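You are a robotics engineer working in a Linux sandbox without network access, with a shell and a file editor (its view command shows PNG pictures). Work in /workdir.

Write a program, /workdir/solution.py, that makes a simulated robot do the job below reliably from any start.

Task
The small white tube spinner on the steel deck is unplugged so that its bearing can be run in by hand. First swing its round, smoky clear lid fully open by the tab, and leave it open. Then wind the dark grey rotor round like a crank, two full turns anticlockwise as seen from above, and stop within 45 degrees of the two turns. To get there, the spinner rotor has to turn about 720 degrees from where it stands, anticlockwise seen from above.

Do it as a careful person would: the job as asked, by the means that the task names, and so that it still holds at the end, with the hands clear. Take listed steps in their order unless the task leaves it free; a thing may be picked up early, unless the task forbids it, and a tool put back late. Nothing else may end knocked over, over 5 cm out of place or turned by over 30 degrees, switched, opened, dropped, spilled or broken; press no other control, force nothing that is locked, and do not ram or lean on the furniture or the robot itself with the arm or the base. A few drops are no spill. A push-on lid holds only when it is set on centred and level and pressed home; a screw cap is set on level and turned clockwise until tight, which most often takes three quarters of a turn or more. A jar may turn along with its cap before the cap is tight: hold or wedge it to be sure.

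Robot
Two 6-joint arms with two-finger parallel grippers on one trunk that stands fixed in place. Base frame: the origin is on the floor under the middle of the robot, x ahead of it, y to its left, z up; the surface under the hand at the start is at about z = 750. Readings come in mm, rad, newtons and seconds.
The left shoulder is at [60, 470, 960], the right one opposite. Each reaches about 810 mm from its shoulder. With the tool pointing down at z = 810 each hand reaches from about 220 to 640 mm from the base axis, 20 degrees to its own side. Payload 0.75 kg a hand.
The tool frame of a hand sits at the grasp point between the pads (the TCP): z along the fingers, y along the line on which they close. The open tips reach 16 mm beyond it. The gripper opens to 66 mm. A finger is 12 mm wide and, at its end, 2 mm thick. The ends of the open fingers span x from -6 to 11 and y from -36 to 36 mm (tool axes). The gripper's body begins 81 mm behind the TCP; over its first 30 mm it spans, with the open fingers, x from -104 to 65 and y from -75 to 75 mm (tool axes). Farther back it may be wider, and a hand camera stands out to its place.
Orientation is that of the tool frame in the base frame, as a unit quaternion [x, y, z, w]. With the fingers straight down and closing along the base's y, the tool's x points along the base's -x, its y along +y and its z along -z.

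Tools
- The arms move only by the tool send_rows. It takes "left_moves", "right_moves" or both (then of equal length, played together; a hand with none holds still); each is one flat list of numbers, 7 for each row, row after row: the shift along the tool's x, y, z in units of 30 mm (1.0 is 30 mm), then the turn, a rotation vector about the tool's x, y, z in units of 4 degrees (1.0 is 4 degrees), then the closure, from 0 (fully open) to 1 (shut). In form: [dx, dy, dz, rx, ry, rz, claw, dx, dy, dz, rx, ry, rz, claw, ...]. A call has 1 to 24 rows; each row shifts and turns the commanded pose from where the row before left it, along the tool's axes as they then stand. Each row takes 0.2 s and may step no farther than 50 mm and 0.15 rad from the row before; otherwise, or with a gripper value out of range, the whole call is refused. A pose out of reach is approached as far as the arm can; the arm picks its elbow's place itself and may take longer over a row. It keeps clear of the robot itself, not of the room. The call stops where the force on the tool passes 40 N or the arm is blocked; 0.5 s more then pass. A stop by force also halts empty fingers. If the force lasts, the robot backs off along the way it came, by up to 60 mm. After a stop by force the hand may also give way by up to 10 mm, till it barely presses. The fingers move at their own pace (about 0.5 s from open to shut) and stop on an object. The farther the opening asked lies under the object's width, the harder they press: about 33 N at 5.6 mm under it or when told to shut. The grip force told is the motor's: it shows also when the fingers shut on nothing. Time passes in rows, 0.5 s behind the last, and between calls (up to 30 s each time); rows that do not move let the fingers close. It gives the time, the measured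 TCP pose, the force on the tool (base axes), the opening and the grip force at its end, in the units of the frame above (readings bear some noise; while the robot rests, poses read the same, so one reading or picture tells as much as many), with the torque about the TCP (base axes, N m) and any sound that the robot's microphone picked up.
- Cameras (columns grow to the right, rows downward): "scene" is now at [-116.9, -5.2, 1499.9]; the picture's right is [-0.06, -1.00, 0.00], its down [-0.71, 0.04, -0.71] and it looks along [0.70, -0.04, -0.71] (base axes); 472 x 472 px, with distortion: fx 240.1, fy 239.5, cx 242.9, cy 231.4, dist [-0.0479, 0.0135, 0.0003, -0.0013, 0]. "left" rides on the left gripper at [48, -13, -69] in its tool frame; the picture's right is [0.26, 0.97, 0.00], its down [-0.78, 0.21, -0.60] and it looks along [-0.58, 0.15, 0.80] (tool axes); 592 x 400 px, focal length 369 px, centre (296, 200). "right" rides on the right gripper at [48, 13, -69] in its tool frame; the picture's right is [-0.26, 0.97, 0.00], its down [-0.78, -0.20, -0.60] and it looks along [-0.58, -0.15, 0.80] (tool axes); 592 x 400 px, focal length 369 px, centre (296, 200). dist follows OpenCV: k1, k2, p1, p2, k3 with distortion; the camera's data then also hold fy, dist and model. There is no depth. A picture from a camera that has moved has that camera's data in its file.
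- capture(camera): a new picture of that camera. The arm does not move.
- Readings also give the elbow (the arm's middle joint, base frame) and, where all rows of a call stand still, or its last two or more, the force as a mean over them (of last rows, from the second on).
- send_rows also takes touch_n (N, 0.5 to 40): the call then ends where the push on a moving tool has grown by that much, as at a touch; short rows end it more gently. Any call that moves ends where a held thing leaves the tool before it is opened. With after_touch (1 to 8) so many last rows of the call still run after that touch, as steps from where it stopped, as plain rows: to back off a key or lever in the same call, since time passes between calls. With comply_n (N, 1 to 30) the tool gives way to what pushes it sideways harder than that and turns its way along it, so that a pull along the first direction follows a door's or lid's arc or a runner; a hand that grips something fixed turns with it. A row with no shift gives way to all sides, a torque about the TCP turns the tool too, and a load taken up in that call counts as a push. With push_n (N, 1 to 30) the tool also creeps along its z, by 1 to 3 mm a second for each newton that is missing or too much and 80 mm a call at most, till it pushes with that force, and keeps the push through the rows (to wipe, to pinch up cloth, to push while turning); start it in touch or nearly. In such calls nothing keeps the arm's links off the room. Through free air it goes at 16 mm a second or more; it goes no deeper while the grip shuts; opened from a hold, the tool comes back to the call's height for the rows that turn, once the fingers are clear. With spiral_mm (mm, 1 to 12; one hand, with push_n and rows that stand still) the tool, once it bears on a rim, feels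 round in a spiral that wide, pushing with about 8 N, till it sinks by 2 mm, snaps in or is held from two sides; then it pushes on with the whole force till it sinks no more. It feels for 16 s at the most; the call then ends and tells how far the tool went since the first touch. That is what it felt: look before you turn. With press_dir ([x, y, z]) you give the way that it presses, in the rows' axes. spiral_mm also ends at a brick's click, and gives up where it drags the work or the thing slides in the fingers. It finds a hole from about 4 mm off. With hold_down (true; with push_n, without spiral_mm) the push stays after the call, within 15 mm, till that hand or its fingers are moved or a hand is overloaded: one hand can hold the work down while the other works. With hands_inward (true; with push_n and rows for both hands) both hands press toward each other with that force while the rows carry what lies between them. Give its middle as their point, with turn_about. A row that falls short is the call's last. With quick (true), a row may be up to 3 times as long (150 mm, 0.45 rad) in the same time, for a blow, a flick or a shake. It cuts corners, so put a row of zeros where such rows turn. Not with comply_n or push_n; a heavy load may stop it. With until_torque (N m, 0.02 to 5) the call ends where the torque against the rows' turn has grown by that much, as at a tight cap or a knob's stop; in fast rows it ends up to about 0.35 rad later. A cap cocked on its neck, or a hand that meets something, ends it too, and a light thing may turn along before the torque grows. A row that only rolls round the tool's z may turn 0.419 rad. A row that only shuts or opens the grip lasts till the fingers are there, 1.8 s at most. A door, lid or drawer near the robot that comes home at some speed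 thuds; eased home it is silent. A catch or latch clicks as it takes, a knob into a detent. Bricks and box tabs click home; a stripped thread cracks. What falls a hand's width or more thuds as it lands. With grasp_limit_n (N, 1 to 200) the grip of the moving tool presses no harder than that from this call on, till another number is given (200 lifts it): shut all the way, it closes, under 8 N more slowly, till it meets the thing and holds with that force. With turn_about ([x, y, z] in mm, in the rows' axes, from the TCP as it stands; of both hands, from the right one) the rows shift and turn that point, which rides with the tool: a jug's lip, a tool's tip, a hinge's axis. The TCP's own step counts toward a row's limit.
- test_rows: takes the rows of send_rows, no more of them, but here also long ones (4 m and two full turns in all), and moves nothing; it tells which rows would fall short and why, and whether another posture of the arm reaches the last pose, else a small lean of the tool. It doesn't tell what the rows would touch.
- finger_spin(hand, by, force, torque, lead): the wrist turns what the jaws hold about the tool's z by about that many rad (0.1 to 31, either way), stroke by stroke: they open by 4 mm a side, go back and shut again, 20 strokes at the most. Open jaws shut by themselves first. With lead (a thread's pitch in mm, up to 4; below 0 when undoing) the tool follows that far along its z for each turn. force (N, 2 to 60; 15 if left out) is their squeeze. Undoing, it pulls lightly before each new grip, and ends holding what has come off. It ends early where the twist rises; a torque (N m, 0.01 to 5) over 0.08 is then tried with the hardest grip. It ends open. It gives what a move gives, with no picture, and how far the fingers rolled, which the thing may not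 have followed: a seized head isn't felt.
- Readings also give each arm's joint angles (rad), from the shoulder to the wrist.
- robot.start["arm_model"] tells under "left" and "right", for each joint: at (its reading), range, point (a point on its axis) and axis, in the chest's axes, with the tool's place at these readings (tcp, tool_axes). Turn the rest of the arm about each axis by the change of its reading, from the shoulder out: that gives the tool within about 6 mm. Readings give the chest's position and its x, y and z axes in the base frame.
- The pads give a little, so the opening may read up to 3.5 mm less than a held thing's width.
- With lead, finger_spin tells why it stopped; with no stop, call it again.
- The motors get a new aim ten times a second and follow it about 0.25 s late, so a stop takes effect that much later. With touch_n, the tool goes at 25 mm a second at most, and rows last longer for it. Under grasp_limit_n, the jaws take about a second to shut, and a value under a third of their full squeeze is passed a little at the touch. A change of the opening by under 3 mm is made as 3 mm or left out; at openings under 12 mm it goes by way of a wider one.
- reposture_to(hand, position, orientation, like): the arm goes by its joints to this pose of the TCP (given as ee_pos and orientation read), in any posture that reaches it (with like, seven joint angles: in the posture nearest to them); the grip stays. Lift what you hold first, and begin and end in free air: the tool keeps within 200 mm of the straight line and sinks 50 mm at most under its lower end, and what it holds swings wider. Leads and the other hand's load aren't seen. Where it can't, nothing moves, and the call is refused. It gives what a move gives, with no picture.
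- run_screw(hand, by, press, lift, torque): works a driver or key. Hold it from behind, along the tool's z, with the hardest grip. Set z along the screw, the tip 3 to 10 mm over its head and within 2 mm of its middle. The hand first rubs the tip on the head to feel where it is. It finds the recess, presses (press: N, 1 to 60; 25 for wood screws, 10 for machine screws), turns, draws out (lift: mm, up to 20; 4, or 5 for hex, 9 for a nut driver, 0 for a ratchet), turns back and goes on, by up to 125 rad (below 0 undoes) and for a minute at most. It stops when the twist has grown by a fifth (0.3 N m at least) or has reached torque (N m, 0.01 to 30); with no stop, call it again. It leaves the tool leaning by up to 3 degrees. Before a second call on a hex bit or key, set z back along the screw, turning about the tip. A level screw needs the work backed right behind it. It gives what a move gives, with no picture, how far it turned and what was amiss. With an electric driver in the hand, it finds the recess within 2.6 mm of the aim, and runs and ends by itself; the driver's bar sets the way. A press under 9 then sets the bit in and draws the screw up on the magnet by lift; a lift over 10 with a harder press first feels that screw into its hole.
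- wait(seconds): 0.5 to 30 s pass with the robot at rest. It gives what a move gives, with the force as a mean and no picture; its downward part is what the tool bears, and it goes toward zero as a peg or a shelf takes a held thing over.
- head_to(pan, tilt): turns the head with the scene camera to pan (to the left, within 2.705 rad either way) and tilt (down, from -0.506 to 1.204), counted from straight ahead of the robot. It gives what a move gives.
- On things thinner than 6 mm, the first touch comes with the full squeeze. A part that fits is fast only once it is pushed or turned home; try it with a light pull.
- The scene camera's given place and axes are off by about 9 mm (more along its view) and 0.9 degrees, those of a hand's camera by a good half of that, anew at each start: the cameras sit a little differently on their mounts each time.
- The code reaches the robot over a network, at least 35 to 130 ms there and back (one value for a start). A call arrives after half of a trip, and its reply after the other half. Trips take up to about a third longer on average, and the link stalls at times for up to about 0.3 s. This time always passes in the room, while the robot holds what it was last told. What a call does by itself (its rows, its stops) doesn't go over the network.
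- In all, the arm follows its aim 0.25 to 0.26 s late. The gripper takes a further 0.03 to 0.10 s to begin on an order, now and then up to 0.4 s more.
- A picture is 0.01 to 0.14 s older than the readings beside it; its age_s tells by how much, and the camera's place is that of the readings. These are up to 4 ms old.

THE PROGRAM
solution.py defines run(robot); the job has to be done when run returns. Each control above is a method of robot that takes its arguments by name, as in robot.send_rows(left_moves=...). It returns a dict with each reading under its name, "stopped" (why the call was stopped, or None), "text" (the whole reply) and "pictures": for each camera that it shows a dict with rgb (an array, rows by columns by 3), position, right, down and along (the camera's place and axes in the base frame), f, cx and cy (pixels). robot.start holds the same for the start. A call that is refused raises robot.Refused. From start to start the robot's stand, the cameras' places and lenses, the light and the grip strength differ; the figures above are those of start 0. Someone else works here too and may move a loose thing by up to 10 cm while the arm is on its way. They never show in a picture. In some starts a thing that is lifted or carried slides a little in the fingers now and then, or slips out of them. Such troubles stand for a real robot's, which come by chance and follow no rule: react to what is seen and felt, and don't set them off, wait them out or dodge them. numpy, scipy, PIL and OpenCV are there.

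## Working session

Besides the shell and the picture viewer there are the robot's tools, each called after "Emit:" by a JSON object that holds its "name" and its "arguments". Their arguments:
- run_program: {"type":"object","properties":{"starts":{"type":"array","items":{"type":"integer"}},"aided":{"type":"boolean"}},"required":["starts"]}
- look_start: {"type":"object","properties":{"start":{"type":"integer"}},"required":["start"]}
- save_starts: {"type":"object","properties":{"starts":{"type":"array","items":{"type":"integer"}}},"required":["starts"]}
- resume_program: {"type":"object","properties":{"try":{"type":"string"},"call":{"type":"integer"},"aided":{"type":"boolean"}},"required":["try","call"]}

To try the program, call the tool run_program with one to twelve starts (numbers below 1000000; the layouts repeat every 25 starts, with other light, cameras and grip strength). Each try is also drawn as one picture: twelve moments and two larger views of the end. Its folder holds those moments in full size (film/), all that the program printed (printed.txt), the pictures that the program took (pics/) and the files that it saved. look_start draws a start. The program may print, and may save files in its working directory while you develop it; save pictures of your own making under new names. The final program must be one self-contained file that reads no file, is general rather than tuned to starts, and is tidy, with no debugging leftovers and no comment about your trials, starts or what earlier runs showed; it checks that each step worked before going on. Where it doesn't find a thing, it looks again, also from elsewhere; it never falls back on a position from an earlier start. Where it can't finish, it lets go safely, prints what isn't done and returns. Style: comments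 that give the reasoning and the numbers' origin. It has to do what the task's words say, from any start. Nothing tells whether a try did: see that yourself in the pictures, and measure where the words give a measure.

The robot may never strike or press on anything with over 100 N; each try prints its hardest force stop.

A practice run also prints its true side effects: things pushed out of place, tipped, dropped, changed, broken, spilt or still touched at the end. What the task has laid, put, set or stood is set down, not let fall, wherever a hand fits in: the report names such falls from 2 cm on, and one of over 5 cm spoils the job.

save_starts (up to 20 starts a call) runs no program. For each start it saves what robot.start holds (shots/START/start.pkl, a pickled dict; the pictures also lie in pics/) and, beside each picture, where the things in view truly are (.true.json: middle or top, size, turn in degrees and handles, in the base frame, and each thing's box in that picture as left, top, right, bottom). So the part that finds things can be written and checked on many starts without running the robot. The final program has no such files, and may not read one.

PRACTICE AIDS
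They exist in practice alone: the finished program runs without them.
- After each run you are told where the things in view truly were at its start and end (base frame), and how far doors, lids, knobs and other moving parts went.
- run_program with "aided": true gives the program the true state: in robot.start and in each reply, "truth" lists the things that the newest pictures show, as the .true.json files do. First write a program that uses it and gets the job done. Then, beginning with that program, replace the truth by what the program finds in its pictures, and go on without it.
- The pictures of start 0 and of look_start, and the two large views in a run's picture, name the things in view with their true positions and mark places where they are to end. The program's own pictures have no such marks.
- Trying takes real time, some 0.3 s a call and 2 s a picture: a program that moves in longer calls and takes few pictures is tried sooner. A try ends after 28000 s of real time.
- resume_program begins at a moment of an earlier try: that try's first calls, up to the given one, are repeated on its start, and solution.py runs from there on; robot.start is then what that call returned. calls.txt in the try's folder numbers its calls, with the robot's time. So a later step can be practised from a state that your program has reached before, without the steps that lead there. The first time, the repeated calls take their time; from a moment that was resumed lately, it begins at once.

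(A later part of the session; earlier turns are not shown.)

View /workdir/z.png

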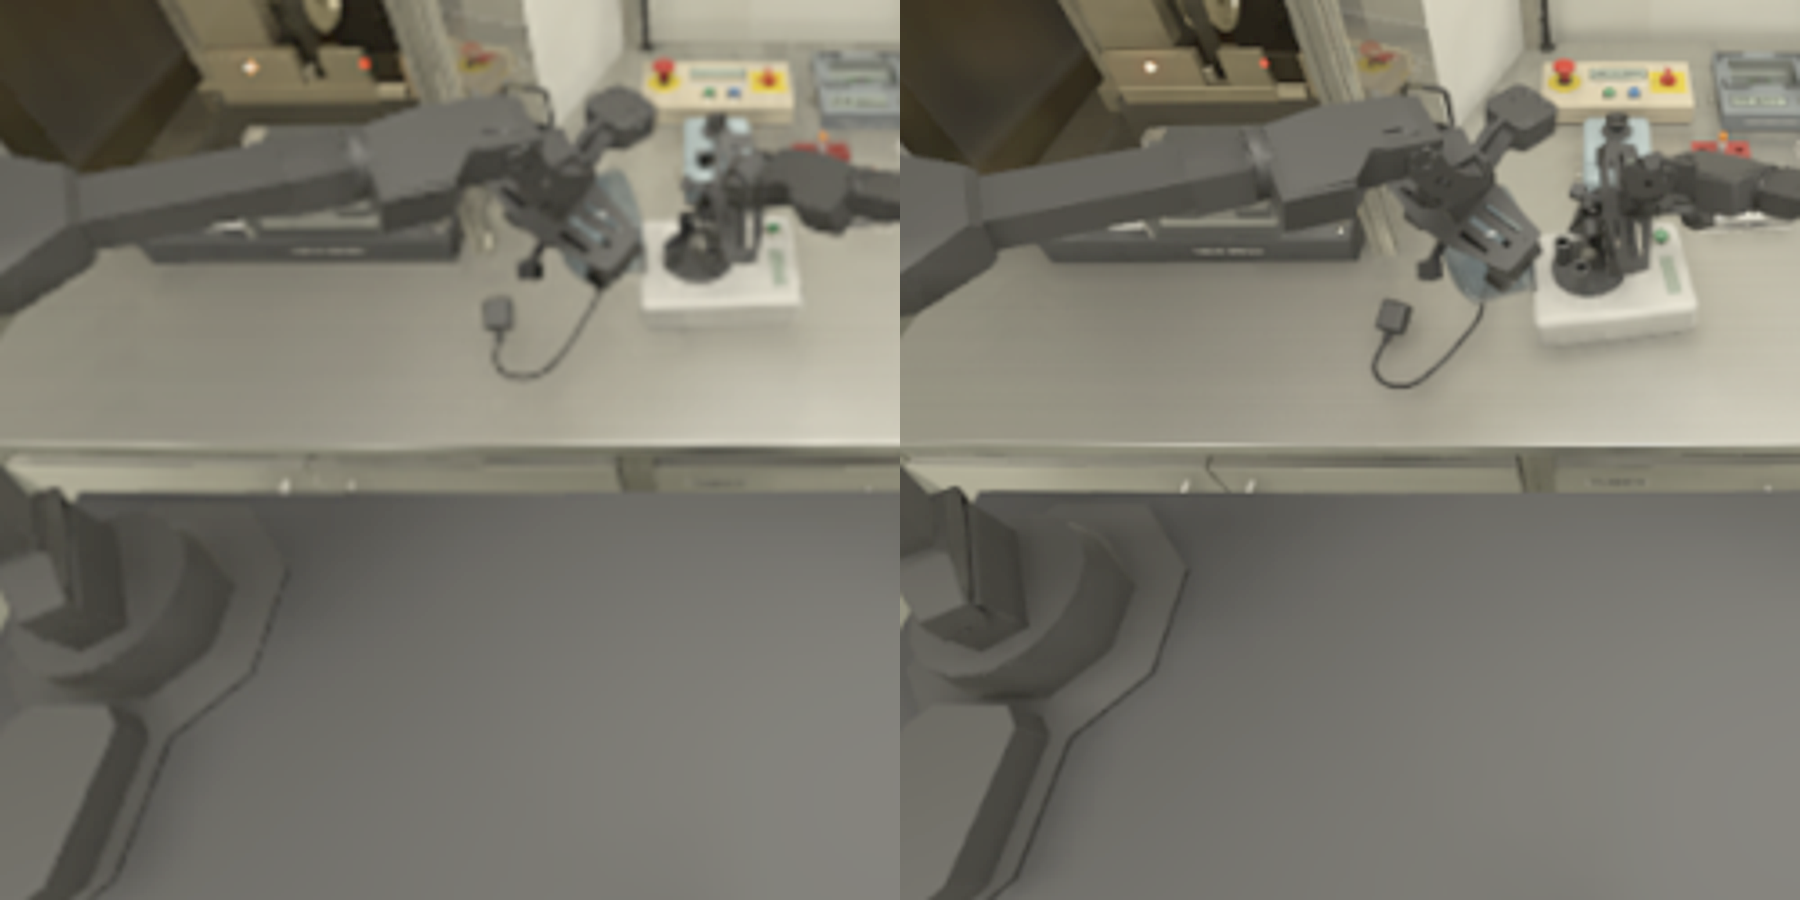

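```bash
cd /workdir && ls -la . dev runs && cat dev/main.py
```

```text
.:
total 13544
drwxr-xr-x  7 agent agent    4096 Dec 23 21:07 .
drwxr-xr-x 22 root  root     4096 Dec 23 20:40 ..
-rw-r--r--  1 agent agent 3823091 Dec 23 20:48 all_hand.png
-rw-r--r--  1 agent agent 5713875 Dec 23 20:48 all_scene.png
drwxr-xr-x  3 agent agent    4096 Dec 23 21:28 dev
-rw-r--r--  1 agent agent  186238 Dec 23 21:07 m_left.png
-rw-r--r--  1 agent agent  186301 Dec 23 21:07 m_right.png
drwxr-xr-x  2 agent agent    4096 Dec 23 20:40 pics
drwxr-xr-x  7 agent agent    4096 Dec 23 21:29 runs
drwxr-xr-x 27 agent agent    4096 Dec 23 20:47 shots
-rw-r--r--  1 agent agent   28925 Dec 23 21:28 solution.py
drwxr-xr-x  3 agent agent    4096 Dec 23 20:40 start0
-rw-r--r--  1 agent agent  533828 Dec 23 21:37 z.png
-rw-r--r--  1 agent agent 3351654 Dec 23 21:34 z2.png

dev:
total 10752
drwxr-xr-x 3 agent agent     4096 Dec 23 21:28 .
drwxr-xr-x 7 agent agent     4096 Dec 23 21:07 ..
-rw-r--r-- 1 agent agent 10886080 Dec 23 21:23 E.npy
-rw-r--r-- 1 agent agent      925 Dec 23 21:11 SD.pkl
-rw-r--r-- 1 agent agent     1901 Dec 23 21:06 ba0.py
-rw-r--r-- 1 agent agent     3377 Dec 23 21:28 dbg.py
-rw-r--r-- 1 agent agent      978 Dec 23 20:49 e1.py
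-rw-r--r-- 1 agent agent     1853 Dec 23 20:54 e2.py
-rw-r--r-- 1 agent agent     2611 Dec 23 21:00 e3.py
-rw-r--r-- 1 agent agent     1570 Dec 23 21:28 e4.py
-rw-r--r-- 1 agent agent      687 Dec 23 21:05 f1.py
-rw-r--r-- 1 agent agent      678 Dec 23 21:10 fing.py
-rw-r--r-- 1 agent agent     2266 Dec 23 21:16 geo.py
-rw-r--r-- 1 agent agent      990 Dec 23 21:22 geo2.py
-rw-r--r-- 1 agent agent      605 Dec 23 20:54 k2.py
-rw-r--r-- 1 agent agent     2223 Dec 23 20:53 kin.py
-rw-r--r-- 1 agent agent     2519 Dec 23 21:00 lib.py
-rw-r--r-- 1 agent agent    23978 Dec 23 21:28 main.py
-rw-r--r-- 1 agent agent      644 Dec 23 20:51 mont.py
-rw-r--r-- 1 agent agent     4794 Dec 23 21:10 spin.py
-rw-r--r-- 1 agent agent     1459 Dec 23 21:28 t_plan.py
-rw-r--r-- 1 agent agent     1113 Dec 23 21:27 t_scene.py
drwxr-xr-x 2 agent agent     4096 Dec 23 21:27 v1
-rw-r--r-- 1 agent agent     7634 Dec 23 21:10 vis0.py

runs:
total 28
drwxr-xr-x 7 agent agent 4096 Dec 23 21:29 .
drwxr-xr-x 7 agent agent 4096 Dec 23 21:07 ..
drwxr-xr-x 4 agent agent 4096 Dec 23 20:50 003_start2
drwxr-xr-x 4 agent agent 4096 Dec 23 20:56 004_start2
drwxr-xr-x 4 agent agent 4096 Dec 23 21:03 005_start1
drwxr-xr-x 4 agent agent 4096 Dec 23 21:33 006_start0
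drwxr-xr-x 4 agent agent 4096 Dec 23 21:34 006_start1
"""Swing the tube spinner's lid open by its tab, then crank the rotor two turns anticlockwise."""
from collections import namedtuple

import cv2
import numpy as np
from numpy.linalg import inv, norm
from scipy.ndimage import map_coordinates
from scipy.spatial.transform import Rotation

X, Y, Z = np.eye(3)


class Trouble(Exception):
    """A step did not work out."""


# ---------------------------------------------------------------- poses

def shift(point):
    pose = np.eye(4)
    pose[:3, 3] = point
    return pose


def turn(axis, degrees, about=(0, 0, 0)):
    pose = np.eye(4)
    pose[:3, :3] = Rotation.from_rotvec(np.radians(degrees) * np.asarray(axis)).as_matrix()
    return shift(about) @ pose @ shift(-np.asarray(about))


def pointing(point, z, x):
    """The pose at a point with its z as given and its x as near to the given way as can be."""
    z = np.asarray(z) / norm(z)
    y = np.cross(z, x) / norm(np.cross(z, x))
    pose = shift(point)
    pose[:3, :3] = np.c_[np.cross(y, z), y, z]
    return pose


def moved(pose, points):
    return np.asarray(points) @ pose[:3, :3].T + pose[:3, 3]


def rotvec(pose):
    return Rotation.from_matrix(pose[:3, :3]).as_rotvec()


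def nudge(step):
    """The pose of a shift (mm) and a rotation vector (degrees)."""
    pose = shift(step[:3])
    pose[:3, :3] = Rotation.from_rotvec(np.radians(step[3:6])).as_matrix()
    return pose


def between(start, end, mm, degrees):
    """Poses along the straight way from start to end, no farther apart than given."""
    step = inv(start) @ end
    step = np.r_[step[:3, 3], np.degrees(rotvec(step))]
    count = int(max(norm(step[:3]) / mm, norm(step[3:]) / degrees)) + 1
    return [start @ nudge(step * k / count) for k in range(1, count + 1)]


def heading(degrees):
    return np.array([np.cos(np.radians(degrees)), np.sin(np.radians(degrees)), 0])


def grid(*axes):
    return np.stack(np.meshgrid(*axes), -1).reshape(-1, len(axes)).astype(float)


def span(limit, step):
    return np.arange(-limit, limit + step / 2, step)


# ---------------------------------------------------------------- shapes

HINGE = np.array([0, 68, 4.0])
LID_OPEN = 105
LID_RADIUS = 65
TOP_HEIGHT = 812
POST_CIRCLE, POST_TOP = 33, 42
FINGER_TIP = np.array([3.4, 0, 16])
OPEN_GAP = 66

BODY, LID, ROTOR = range(3)
DARK, BRIGHT, GREEN = range(3)
Part = namedtuple('Part', 'name points look group hidden_by', defaults=(DARK, BODY, ()))


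def rings(centre, *profile, count=24):
    """Points of a round solid, from its (radius, height) profile."""
    circle = np.array([heading(a) for a in np.arange(count) * 360 / count])
    return np.concatenate([centre + radius * circle + height * Z for radius, height in profile])


def lid_swing(angle):
    return turn(-X, angle, HINGE)


def spinner_parts(lid, rotor):
    bare = lid > 60
    solid = ('rotor',) if bare else ('lid',)
    shell = rings(0, (63, 0.3), (63, 66.9), (59, 71.3), (31.5, 76.4), (1, 76.8), count=48)
    tab = grid((-15.5, 15.5), (-81.4, -62.9), (56.6, 62.8))
    parts = [
        Part('display', grid((-52.9, 8.7), (-106.8, -89), (0.3,)), GREEN, BODY, solid + ('tab', 'button')),
        Part('button', rings((40, -98, 0), (9, 3.1), (9, 9), (8, 10)), GREEN, BODY, solid + ('tab',)),
        Part('hinge', grid((-24.7, 24.7), (65.4, 73.2), (0, 8.2)), DARK, BODY, solid),
        Part('lid', moved(lid_swing(lid), shell), DARK, LID, ('tab', 'hinge', 'rotor')),
        Part('tab', moved(lid_swing(lid), tab), DARK, LID)]
    if bare:
        parts += [Part('rotor', rings(0, (46.7, 2.9), (46.7, 7.6), count=48), DARK, BODY, ('rotor',)),
                  Part('hub', rings(0, (9, 31.7)), BRIGHT)]
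        for quarter in range(4):
            foot = POST_CIRCLE * heading(rotor + 90 * quarter)
            parts += [Part('rotor', rings(foot, (10.1, 7.6), (10.1, POST_TOP)), DARK, ROTOR, ('rotor',)),
                      Part('hole', rings(foot, (7.2, POST_TOP)), DARK, ROTOR)]
    return parts


def finger_ends(gap):
    g = gap / 2
    end = np.r_[grid((-1.5, 8.3), (g - 0.4, g + 1.6), (16,)), grid((-15.4, 16.6), (g + 3.3, g + 18.3), (-24,))]
    return [end, end * (1, -1, 1)]


def finger_roots(gap, start):
    g = gap / 2
    root = np.r_[grid((-15.4, 16.6), (g, g + 18.3), (start,)), grid((-24, 22), (g + 5, g + 29), (-48,))]
    return [root, root * (1, -1, 1)]


def hand_solids(gap):
    g = gap / 2
    return finger_ends(gap) + [
        np.r_[finger_ends(gap)[0], grid((-30, 30), (g, g + 42), (-81,))] * (1, side, 1) for side in (1, -1)] + [
        grid((-35, 35), (-75, 75), (-81, -200)), grid((-104, 65), (-25, 25), (-60, -130))]


# ---------------------------------------------------------------- seeing

Edges = namedtuple('Edges', 'points pixels normals look group')
Fit = namedtuple('Fit', 'pose lid rotor found support')


class View:
    """A picture, made ready for laying outlines on it."""

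    def __init__(self, picture):
        rgb, self.f = picture['rgb'], picture['f']
        self.centre = np.array([picture['cx'], picture['cy']]) - 0.5
        if picture.get('dist') is not None:
            lens = np.array([[self.f, 0, self.centre[0]], [0, picture['fy'], self.centre[1]], [0, 0, 1]])
            self.f, self.centre = 2 * self.f, 2 * self.centre
            ideal = np.array([[self.f, 0, self.centre[0]], [0, self.f, self.centre[1]], [0, 0, 1]])
            maps = cv2.initUndistortRectifyMap(lens, np.asarray(picture['dist'], float), None, ideal,
                                               (2 * rgb.shape[1], 2 * rgb.shape[0]), cv2.CV_32FC1)
            rgb = cv2.remap(rgb, *maps, cv2.INTER_CUBIC, borderMode=cv2.BORDER_REPLICATE)
        self.rgb = rgb
        self.size = np.array(rgb.shape[1::-1])
        self.pose = pointing(picture['position'], picture['along'], picture['right'])
        smooth = cv2.GaussianBlur(rgb.astype(np.float32), (0, 0), 0.8)
        grey = smooth @ np.float32([0.45, 0.4, 0.15])
        self.level = cv2.GaussianBlur(grey, (0, 0), 3) + 25
        self.layers = np.stack([grey, -grey, smooth @ np.float32([2.6, -2, 0])])
        blurred = [cv2.GaussianBlur(layer, (0, 0), 2.5) for layer in self.layers]
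        self.slopes = np.stack([np.dstack(np.gradient(b)[::-1]) / self.level[..., None] for b in blurred])

    def pixels(self, points):
        return points[..., :2] / np.maximum(points[..., 2:], 5) * self.f + self.centre

    def hull(self, points):
        """Outline of a convex solid: its corners' indices, and each side's outward normal and offset."""
        pixels = self.pixels(points)
        corners = cv2.convexHull(pixels.astype(np.float32), returnPoints=False)[:, 0]
        sides = np.roll(pixels[corners], -1, 0) - pixels[corners]
        lengths = norm(sides, axis=1) + 1e-9
        normals = np.c_[sides[:, 1], -sides[:, 0]] / lengths[:, None]
        return corners, lengths, normals, (normals * pixels[corners]).sum(1)

    def edges(self, parts, pose, screens):
        """Points 4 px apart on those outlines of the parts that nothing hides."""
        def outside(hull, pixels, margin):
            return (pixels @ hull[2].T - hull[3]).max(1) > margin

        hulls = [self.hull(moved(pose, part.points)) for part in parts]
        screens = [self.hull(screen) for screen in screens]
        pieces = []
        for part, hull in zip(parts, hulls):
            corners, lengths, normals, _ = hull
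            count = int(np.clip(lengths.sum() / 4, 16, 250))
            along = (np.arange(count) + 0.5) * lengths.sum() / count
            side = np.searchsorted(np.cumsum(lengths), along)
            share = (np.cumsum(lengths)[side] - along) / lengths[side]
            ends = part.points[corners]
            points = ends[side] * share[:, None] + np.roll(ends, -1, 0)[side] * (1 - share[:, None])
            pixels = self.pixels(moved(pose, points))
            shown = ((pixels > 3) & (pixels < self.size - 4)).all(1)
            for other, other_hull in zip(parts, hulls):
                if other is not part and other.name in part.hidden_by:
                    shown &= outside(other_hull, pixels, 2)
            for screen in screens:
                shown &= outside(screen, pixels, 4)
            pieces.append([a[shown] for a in (points, pixels, normals[side], np.full(count, part.look),
                                              np.full(count, part.group))])
        return Edges(*map(np.concatenate, zip(*pieces)))

    def search(self, parts, pose, screens, shifts):
        """Try the shifts (camera axes); give the score and pose where the outlines lie best on edges."""
        edges = self.edges(parts, pose, screens)
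        if len(edges.points) < 30:
            return 0, pose
        edges = Edges(*(a[::len(a) // 160 + 1] for a in edges))
        pixels = np.rint(self.pixels(np.float32(moved(pose, edges.points)) + np.float32(shifts)[:, None]))
        column, row = np.moveaxis(np.clip(pixels, 0, self.size - 1).astype(int), -1, 0)
        slope = (self.slopes[edges.look, row, column] * edges.normals).sum(-1)
        scores = (np.tanh(slope / 0.03) * ((pixels >= 0) & (pixels < self.size)).all(-1)).mean(1)
        return scores.max(), shift(shifts[scores.argmax()]) @ pose

    def nearest_edges(self, edges, sigma):
        """For each outline point: how far along its normal the picture's edge lies, and how sure that is."""
        steps = span(np.ceil(2.5 * sigma) + 2, 1)
        column, row = np.moveaxis(edges.pixels[:, None] + edges.normals[:, None] * steps[:, None], -1, 0)
        layer = np.broadcast_to(edges.look[:, None], row.shape)
        profile = map_coordinates(self.layers, [layer, row, column], order=1, mode='nearest')
        slope = (profile[:, 2:] - profile[:, :-2]) / 2
        before, here, after = slope[:, :-2], slope[:, 1:-1], slope[:, 2:]
        peak = (here > before) & (here >= after) & (here > 0)
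        offset = steps[2:-2] + np.clip((before - after) / np.minimum(before - 2 * here + after, -1e-6) / 2, -0.5, 0.5)
        contrast = here / map_coordinates(self.level, [row, column], order=1, mode='nearest')[:, 2:-2]
        weight = peak * contrast ** 2 / (contrast ** 2 + 0.04 ** 2) * np.exp(-(offset / sigma) ** 2 / 2)
        total = weight.sum(1)
        return (weight * offset).sum(1) / (total + 1e-9), total / (total + 0.3), weight.max(1) > 0.35

    def refine(self, shape, pose, lid, rotor, screens, doubt, sigmas=(8, 6, 5, 4, 3, 3, 2, 2, 1.5, 1, 1)):
        """Pull the outlines onto the edges by least squares, within the doubt about the given state."""
        gone, stiffness = np.zeros(8), 1 / np.square(doubt)
        for sigma in sigmas:
            edges = self.edges(shape(lid, rotor), pose, screens)
            if len(edges.points) < 30:
                return Fit(pose, lid, rotor, np.zeros(3), 0)
            offset, weight, found = self.nearest_edges(edges, sigma)
            seen = moved(pose, edges.points)
            pull = np.c_[edges.normals, -(edges.normals * seen[:, :2]).sum(1) / seen[:, 2]] * self.f / seen[:, 2:]
            pull = pull @ pose[:3, :3]
            twist = np.radians(np.cross(edges.points, pull))
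            about_hinge = np.radians(np.cross(edges.points - HINGE, pull)) @ -X
            jacobian = np.c_[pull, twist, about_hinge * (edges.group == LID), twist @ Z * (edges.group == ROTOR)]
            weighted = jacobian.T * weight / (2 * sigma ** 2)
            step = np.linalg.solve(weighted @ jacobian + np.diag(stiffness), weighted @ offset - stiffness * gone)
            gone += step
            pose, lid, rotor = pose @ nudge(step), lid + step[6], rotor + step[7]
        self.last = edges, found
        return Fit(pose, lid, rotor, np.bincount(edges.group[found], minlength=3), found.mean())


def find_in_scene(view, lid, rotor):
    parts, camera = spinner_parts(lid, rotor), inv(view.pose)
    shifts = grid(span(72, 4), span(72, 4), (0,)) @ camera[:3, :3].T
    tries = [view.search(parts, camera @ shift((x, y, TOP_HEIGHT)) @ turn(Z, yaw), [], shifts)
             for x, y, yaw in grid((330, 470, 610), span(280, 140), span(40, 10))]
    tries.sort(key=lambda t: -t[0])
    doubt = (20, 20, 2, 0.5, 0.5, 10, 0.5, 10)
    return max((view.refine(spinner_parts, pose, lid, rotor, [], doubt, (4, 3, 2, 1.5, 1.5)) for _, pose in tries[:5]),
               key=lambda fit: fit.support)


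# ---------------------------------------------------------------- moving

WRIST = 200
REACH = 577


class Arm:
    """One arm, moved by its joints so that their friction can be allowed for."""

    JOINTS = [0, 1, 3, 4, 5, 6]

    def __init__(self, robot, side):
        self.robot, self.side = robot, side
        start, model = robot.start, robot.start['arm_model'][side]
        chest = pointing(start['chest position'], start['chest axes'][2], start['chest axes'][0])
        self.zero, self.limits = (np.array(model[key], float)[self.JOINTS] for key in ('at', 'range'))
        self.axes = np.array(model['axis'], float)[self.JOINTS] @ chest[:3, :3].T
        self.axes /= norm(self.axes, axis=1, keepdims=True)
        self.points = moved(chest, model['point'])[self.JOINTS]
        self.home = chest @ pointing(model['tcp'], model['tool_axes'][2], model['tool_axes'][0])
        self.shoulder = self.points[1]
        self.take(start)
        self.aim, self.closure = self.tool, 0.0
        self.way = np.ones(6, int)
        self.lead = np.array([[-4, -28, -9, -4, -6, -6], [4, 13, 10, 4, 6, 6]]) / 1000
        self.read_mount = inv(self.tool) @ View(start['pictures'][side]).pose
        self.mount = None
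        self.skew = np.eye(4)

    def take(self, reply):
        self.q = np.array(reply[self.side + '_joint angles'], float)[self.JOINTS]
        self.gap = reply[self.side + '_finger_gap']
        self.tool = shift(reply[self.side + '_ee_pos'])
        self.tool[:3, :3] = Rotation.from_quat(reply[self.side + '_orientation']).as_matrix()

    def forward(self, q):
        """The tool's pose at these joint angles, and its Jacobian."""
        pose, axes, points = np.eye(4), [], []
        for axis, point, angle in zip(self.axes, self.points, np.degrees(q - self.zero)):
            axes.append(pose[:3, :3] @ axis)
            points.append(moved(pose, point))
            pose = pose @ turn(axis, angle, point)
        pose = pose @ self.home
        return pose, np.c_[np.cross(axes, pose[:3, 3] - points), WRIST * np.array(axes)].T

    def solve(self, goal, q):
        """Joint angles for a pose, by damped Newton steps from q; None if the arm can't take it."""
        for _ in range(60):
            pose, jacobian = self.forward(q)
            error = np.r_[goal[:3, 3] - pose[:3, 3], WRIST * rotvec(goal @ inv(pose))]
            if norm(error) < 0.05:
                break
            step = np.linalg.solve(jacobian.T @ jacobian + 10 * np.eye(6), jacobian.T @ error)
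            q = q + step / max(1, np.abs(step).max() / 0.4)
            q[:3] = np.clip(q[:3], *self.limits[:3].T)
        else:
            return None
        if q[4] < 0:
            q = np.r_[q[:3], q[3] + np.pi, -q[4], q[5] + np.pi]
        q = (q + np.pi) % (2 * np.pi) - np.pi
        return q if ((q > self.limits[:, 0] + 0.05) & (q < self.limits[:, 1] - 0.05)).all() else None

    def stretch(self, goal):
        return norm(moved(goal, -WRIST * Z) - self.shoulder)

    def track(self, goals):
        path, q = [], self.q
        for goal in goals:
            q = self.solve(goal, q)
            if q is None:
                raise Trouble(f'the {self.side} arm does not reach there')
            path.append(q)
        return path

    def send(self, aims, **options):
        rows, last = [], self.aim
        for aim in aims:
            for pose in between(last, aim, 45, 8):
                step, last = inv(last) @ pose, pose
                rows.append(np.r_[step[:3, 3] / 30, np.degrees(rotvec(step)) / 4, self.closure])
        for first in range(0, len(rows), 24):
            moves = np.ravel(rows[first:first + 24]).tolist()
            reply = self.robot.send_rows(**{self.side + '_moves': moves}, **options)
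            self.take(reply)
            if reply['stopped'] or 'out of reach' in reply['text']:
                self.aim = self.tool
                raise Trouble(f'the {self.side} arm stopped: {reply["stopped"] or "out of reach"}')
        self.aim = last

    def follow(self, path, free=True):
        aims, last = [], self.q
        for q in path:
            turning = np.abs(q - last) > 0.002
            self.way = np.where(turning, q > last, self.way)
            last = np.where(turning, q, last)
            aims.append(self.forward(q + self.lead[self.way, range(6)])[0])
        self.send(aims)
        if free:
            self.lead[self.way, range(6)] += 0.7 * np.clip(path[-1] - self.q, -0.02, 0.02)

    def settle(self, goal):
        for _ in range(4):
            if norm(goal[:3, 3] - self.tool[:3, 3]) < 1.5:
                return
            self.follow(self.track([goal]))

    def slide(self, goal, mm=20, free=True):
        self.follow(self.track(between(self.tool, goal, mm, 5)), free)

    def travel(self, goal):
        end = self.track([goal])[0]
        count = int(np.abs(end - self.q).max() / 0.07) + 1
        self.follow(np.linspace(self.q, end, count + 1)[1:])

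    def grip(self, gap, **options):
        self.closure = 1 - gap / OPEN_GAP
        self.send([self.aim], **options)

    def view(self):
        return View(self.robot.capture(camera=self.side)['pictures'][self.side])

    def find_mount(self, view):
        parts = [Part('finger', end) for end in finger_ends(self.gap)]
        pose = inv(self.read_mount)
        screens = [moved(pose, root) for root in finger_roots(self.gap, -22)]
        _, pose = view.search(parts, pose, screens, grid(span(13, 1), span(13, 1), span(24, 2)))
        screens = [moved(pose, root) for root in finger_roots(self.gap, -22)]
        fit = view.refine(lambda *_: parts, pose, 0, 0, screens, (5, 5, 5, 0.35, 0.35, 0.35, 1, 1), (5, 4, 3, 2, 1, 1))
        if fit.support > 0.7:
            self.mount = inv(fit.pose)


# ---------------------------------------------------------------- the job

LID_ANGLES = np.arange(0, LID_OPEN + 1, 7.5)
QUARTER = np.arange(-45, 45, 5)
PINCH_GAP = 30


def tab_grip(slant):
    slope = np.radians(19 - slant)
    corner = np.array([2, -(LID_RADIUS + 2 + 2 * np.sin(slope)) / np.cos(slope), 60])
    return pointing(corner, heading(slant), -Y) @ shift((1.5, 0, -16))


class Job:
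    def __init__(self, robot):
        self.robot = robot
        self.arms = [Arm(robot, 'left'), Arm(robot, 'right')]
        self.frame = None
        self.lid = 0.0
        self.rotor = None

    def goal(self, arm, pose):
        return self.frame @ pose @ inv(arm.skew)

    def park(self, arm):
        out = np.sign(arm.shoulder[1])
        arm.travel(pointing((280, 260 * out, 1070), -Z, -X))

    def survey(self):
        for arm in self.arms:
            self.park(arm)
        for pan, tilt in ((0, 0.87), (0.25, 0.75), (-0.25, 0.95)):
            self.robot.head_to(pan=pan, tilt=tilt)
            view = View(self.robot.capture(camera='scene')['pictures']['scene'])
            fit = find_in_scene(view, self.lid, self.rotor or 0)
            if fit.support > 0.55:
                seen = view.pose @ fit.pose
                self.frame = shift(seen[:3, 3]) @ turn(Z, np.degrees(rotvec(seen)[2]))
                return
        raise Trouble('the spinner is not to be seen')

    def look(self, arm, lids=None, reach=36):
        view = arm.view()
        tool = view.pose @ inv(arm.read_mount)
        pose = inv(tool @ arm.skew @ arm.mount) @ self.frame
        screens = [moved(inv(arm.mount), s) for s in finger_ends(arm.gap) + finger_roots(arm.gap, -24)]
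        shifts = grid(span(reach, 2), span(reach, 2), span(reach // 8 * 8, 8))
        rotor = self.rotor or 0
        tries = [(*view.search(spinner_parts(lid, rotor), pose, screens, shifts), lid) for lid in lids or [self.lid]]
        _, pose, lid = max(tries, key=lambda t: t[0])
        if lid > 60:
            near = grid(span(4, 2), span(4, 2), (0,))
            tries = [(*view.search(spinner_parts(lid, rotor + a), pose, screens, near), rotor + a) for a in QUARTER]
            _, pose, rotor = max(tries, key=lambda t: t[0])
        fit = view.refine(spinner_parts, pose, lid, rotor, screens, (20, 20, 20, 4, 4, 4, 5 if lid else 0.5, 10))
        if fit.support < 0.55:
            raise Trouble(f'the {arm.side} camera does not find the spinner')
        seen = tool @ arm.mount @ fit.pose
        true_tool = turn(Z, np.degrees(rotvec(seen)[2])) @ inv(seen) @ tool
        arm.skew[:3, :3] = tool[:3, :3].T @ true_tool[:3, :3]
        self.frame = tool @ arm.skew @ inv(inv(seen) @ tool)
        self.lid = fit.lid
        return fit

    def plan_swing(self):
        best = None
        for arm in self.arms:
            for slant in (5, 0, -5, -10, -15):
                grip, q, end = tab_grip(slant), arm.q, -1
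                for angle in np.r_[np.arange(self.lid, LID_OPEN, 10), LID_OPEN]:
                    goal = self.goal(arm, lid_swing(angle) @ grip)
                    last, q = q, arm.solve(goal, q)
                    if q is None or arm.stretch(goal) > REACH or (end >= 0 and np.abs(q - last).max() > 1):
                        break
                    end = angle
                if best is None or end > best[2]:
                    best = arm, grip, end
        if best[2] < min(self.lid + 10, LID_OPEN):
            raise Trouble('the tab is out of reach')
        return best

    def open_lid(self):
        arm, grip, end = self.plan_swing()
        arm.travel(self.goal(arm, turn(Y, 30, (0, -50, 60)) @ shift((-125, 25, 15)) @ turn(Z, -15, (0, -75, 60)) @ tab_grip(-10)))
        self.look(arm, reach=44)
        arm, grip, end = self.plan_swing()
        arm.slide(self.goal(arm, shift(20 * Z) @ lid_swing(self.lid) @ grip @ shift(-100 * Z)))
        self.look(arm)
        for _ in range(3):
            arm.slide(self.goal(arm, lid_swing(self.lid) @ grip @ shift(-45 * Z)))
            self.look(arm, reach=16)
            arm.grip(PINCH_GAP)
            goal = self.goal(arm, lid_swing(self.lid) @ grip)
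            arm.slide(goal, 8)
            arm.settle(goal)
            arm.grip(0, grasp_limit_n=8)
            stop = LID_OPEN - 5 if self.lid < 85 else LID_OPEN + 1.5
            angles = np.linspace(self.lid, stop, int((stop - self.lid) / 2.5) + 2)[1:]
            for first in range(0, len(angles), 6):
                arm.follow(arm.track([self.goal(arm, lid_swing(a) @ grip) for a in angles[first:first + 6]]), free=False)
            arm.grip(PINCH_GAP)
            self.lid = min(stop, LID_OPEN)
            arm.slide(arm.tool @ shift(-100 * Z), 12)
            arm.grip(OPEN_GAP)
            self.look(arm, [self.lid - 15, self.lid - 7, self.lid])
            if self.lid > LID_OPEN - 2:
                break
        arm.slide(shift((-30, 0, 90)) @ arm.tool)

    def watch_from(self, arm, bearing, target=(0, 0, 30), distance=320):
        away = np.cos(np.radians(37)) * heading(bearing) + np.sin(np.radians(37)) * Z
        camera = pointing(target + distance * away, -away, np.cross(Z, -away))
        arm.travel(self.goal(arm, camera @ inv(arm.mount)))

    def crank_pose(self, wrist, angle, lift=0):
        ahead = -wrist / max(norm(wrist), 76)
        tip = 36 * heading(angle) + 4 * ahead + (30 + lift) * Z
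        along = (tip - wrist) * (1, 1, 0)
        along[2] = -np.sqrt((WRIST + FINGER_TIP[2]) ** 2 - along @ along)
        return pointing(tip, along, Y) @ shift(-FINGER_TIP)

    def plan_crank(self):
        for wrist in sorted(grid(np.arange(-140, 1, 5), np.arange(-140, -9, 5), (0,)), key=norm):
            if norm(wrist) > 150:
                break
            for arm in self.arms:
                if all(arm.stretch(self.frame @ self.crank_pose(wrist, a)) < REACH for a in range(0, 360, 90)):
                    return arm, wrist
        raise Trouble('the rotor is out of reach')
```

```bash
cd /workdir && cat dev/e4.py && cat dev/dbg.py && cat dev/t_plan.py
```

```text
def run(robot):
    job = Job(robot)
    for arm in job.arms:
        arm.find_mount(View(robot.start['pictures'][arm.side]))
    job.survey()
    job.open_lid()
    arm, wrist = job.plan_crank(); say('crank', arm.side, wrist)
    eye = job.arms[arm is job.arms[0]]
    job.park(job.arms[0])
    job.watch_from(eye, 150 if eye.side == 'left' else 220)
    job.look(eye, reach=44)
    arm.travel(job.goal(arm, shift((0, 0, 130)) @ job.crank_pose(wrist, 90)))
    job.look(arm, reach=44)
    F, K = job.frame.copy(), arm.skew.copy()
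    for a in range(90, 90 + 361 + 45, 45):
        arm.follow(arm.track([F @ job.crank_pose(wrist, b, 75) @ inv(K) for b in a + np.arange(-36, 1, 9)]))
        try: job.look(arm, reach=16)
        except Trouble as e: say(e)
    job.frame, arm.skew = F, K
    arm.follow(arm.track([job.goal(arm, job.crank_pose(wrist, 135, 60))]))
    job.look(arm, reach=16)
    arm.grip(0)
    start = job.rotor or 0
    a = start + 135
    arm.slide(job.goal(arm, job.crank_pose(wrist, a, 25))); arm.settle(job.goal(arm, job.crank_pose(wrist, a, 25)))
    arm.slide(job.goal(arm, job.crank_pose(wrist, a, 0)), 5); arm.settle(job.goal(arm, job.crank_pose(wrist, a, 0)))
    F = job.frame.copy()
    for k in range(24):
        for j in range(2):
            arm.follow(arm.track([F @ job.crank_pose(wrist, a + b) @ inv(arm.skew) for b in (5, 10, 15)])); a += 15
        say('finger', a - 135)
        try: job.rotor = job.look(eye, reach=8).rotor
        except Trouble as e: say(e)
    arm.slide(shift(60 * Z) @ arm.tool, 8)
    job.look(eye, reach=8)


# ================= development wrapper =================
import pickle, traceback, time
from PIL import Image
np.set_printoptions(precision=1, suppress=True, linewidth=220)
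CALLS = []; FITS = []; TRUE = {}; LOGF = []
def say(*a): LOGF.append(' '.join(str(x) for x in a))
class Spy:
    def __init__(s, robot):
        s._r = robot; s.start = robot.start; s.Refused = robot.Refused; s.note(robot.start)
    def note(s, r):
        for x in r.get('truth') or []: TRUE[x['name']] = x
    def __getattr__(s, name):
        def call(**kw):
            r = getattr(s._r, name)(**kw); s.note(r)
            CALLS.append((name, kw, {k: v for k, v in r.items() if k != 'pictures' or name == 'capture'}))
            return r
        return call
def true_text():
    if not TRUE: return ''
    b = TRUE.get('tube spinner', {})
    return f"TRUE lid {TRUE.get('spinner lid', {}).get('now')} rotor {TRUE.get('spinner rotor', {}).get('now')} at {TRUE.get('spinner rotor', {}).get('pivot')} yaw {b.get('yaw')} tilt {b.get('tilt')}"
_refine = View.refine
def refine(self, shape, pose, lid, rotor, screens, doubt, *a):
    fit = _refine(self, shape, pose, lid, rotor, screens, doubt, *a)
    if fit.support > 0 and (self.size[0] < 900 or fit.support > getattr(self, 'best', 0)):
        self.best = fit.support
        edges = self.edges(shape(fit.lid, fit.rotor), fit.pose, screens); found = self.nearest_edges(edges, 1)[2]
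        im = ((self.rgb / 255.) ** .75 * 255).astype('uint8').copy()
        for u, k in zip(edges.pixels, found): cv2.circle(im, tuple(int(round(x)) for x in u), 1, (0, 255, 0) if k else (255, 0, 0), -1)
        cv2.putText(im, f'{len(CALLS)} s{fit.support:.2f} lid{fit.lid:.1f} rot{fit.rotor:.0f}', (4, 16), 0, .55, (255, 255, 0), 2)
        Image.fromarray(im).save(f'fit_{len(CALLS):03d}_{len(FITS):02d}.jpg', quality=88)
    FITS.append((len(CALLS), fit._asdict(), screens, shape is spinner_parts))
    if self.size[0] < 900: say(f'#{len(CALLS)} fit s={fit.support:.2f}', fit.found, f'lid {fit.lid:.1f} rotor {fit.rotor:.1f}', true_text())
    return fit
View.refine = refine
_look = Job.look
def look(self, arm, *a, **k):
    before = self.frame.copy(); out = _look(self, arm, *a, **k)
    C = np.array(TRUE['spinner rotor']['pivot']) if 'spinner rotor' in TRUE else np.zeros(3)
    say(f'   look {arm.side} frame-true', self.frame[:3, 3] - C, 'moved', self.frame[:3, 3] - before[:3, 3], 'yaw %.1f' % np.degrees(rotvec(self.frame)[2]),
        'skew(base)', arm.tool[:3, :3] @ np.degrees(rotvec(arm.skew)), 'tcp', (inv(self.frame) @ arm.tool)[:3, 3], 'q', np.round(arm.q, 2).tolist())
    return out
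Job.look = look
_follow = Arm.follow
def follow(self, path, *a, **k):
    _follow(self, path, *a, **k); r = CALLS[-1][2]
    say(f'#{len(CALLS)} t={r["t"]:.0f} {self.side[0]} err', self.tool[:3, 3] - self.forward(path[-1])[0][:3, 3], 'dq', (1000 * (self.q - path[-1])).round().astype(int), 'way', self.way * 1,
        'lead', (1000 * self.lead[self.way * 1, range(6)]).round().astype(int), 'F', r[self.side + '_wrist_force'], 'gap', self.gap, r[self.side + '_grasp_force'])
Arm.follow = follow
_run = run
def run(robot):
    try:
        _run(Spy(robot))
    except Exception:
        print(traceback.format_exc())
    finally:
        open('log.txt', 'w').write('\n'.join(LOGF) + '\n')
        pickle.dump((robot.start, CALLS, FITS), open('log.pkl', 'wb'))
import pickle
from main import *
np.set_printoptions(precision=2,suppress=True,linewidth=200)
class R: start=pickle.load(open('/workdir/shots/1/start.pkl','rb'))
job=Job(R)
for arm in job.arms: arm.find_mount(View(R.start['pictures'][arm.side])); print(arm.mount[:3,3],arm.read_mount[:3,3])
def show(arm,goal,name):
    q0=arm.q; q=arm.track([goal])[0]; P=np.array([arm.forward(k)[0][:3,3] for k in np.linspace(q0,q,9)])-job.frame[:3,3]
    print(' ',name,arm.side,q,'stretch %.0f'%arm.stretch(goal),'path',P[[0,2,4,6,8]].round().tolist()); arm.q=q
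for C in [(500,0),(450,50),(450,100),(550,-60),(450,200),(380,-50)]:
    job.frame=shift((*C,812)); job.lid=0
    for arm in job.arms: arm.q=arm.track([pointing((280,260*np.sign(arm.shoulder[1]),1070),-Z,-X)])[0]
    arm,grip,end=job.plan_swing(); print(C,arm.side,grip[:3,2:].T,end)
    show(arm,job.goal(arm,turn(Y, 30, (0, -50, 60)) @ shift((-125, 25, 15)) @ turn(Z, -15, (0, -75, 60)) @ tab_grip(-10)),'look')
    show(arm,job.goal(arm,grip),'grip'); show(arm,job.goal(arm,lid_swing(end)@grip),'end');show(arm,job.goal(arm,lid_swing(end)@grip@shift(-100*Z)),'back')
    job.arms[0].q=job.arms[0].track([pointing((280,260,1070),-Z,-X)])[0]
    arm,w=job.plan_crank(); print('  crank',arm.side,w)
    for a in (90,180,270,0): show(arm,job.goal(arm,job.crank_pose(w,a)),'crank')
    eye=job.arms[arm is job.arms[0]]; eye.travel=lambda g:show(eye,g,'eye'); job.watch_from(eye,150 if eye.side=='left' else 220)
```

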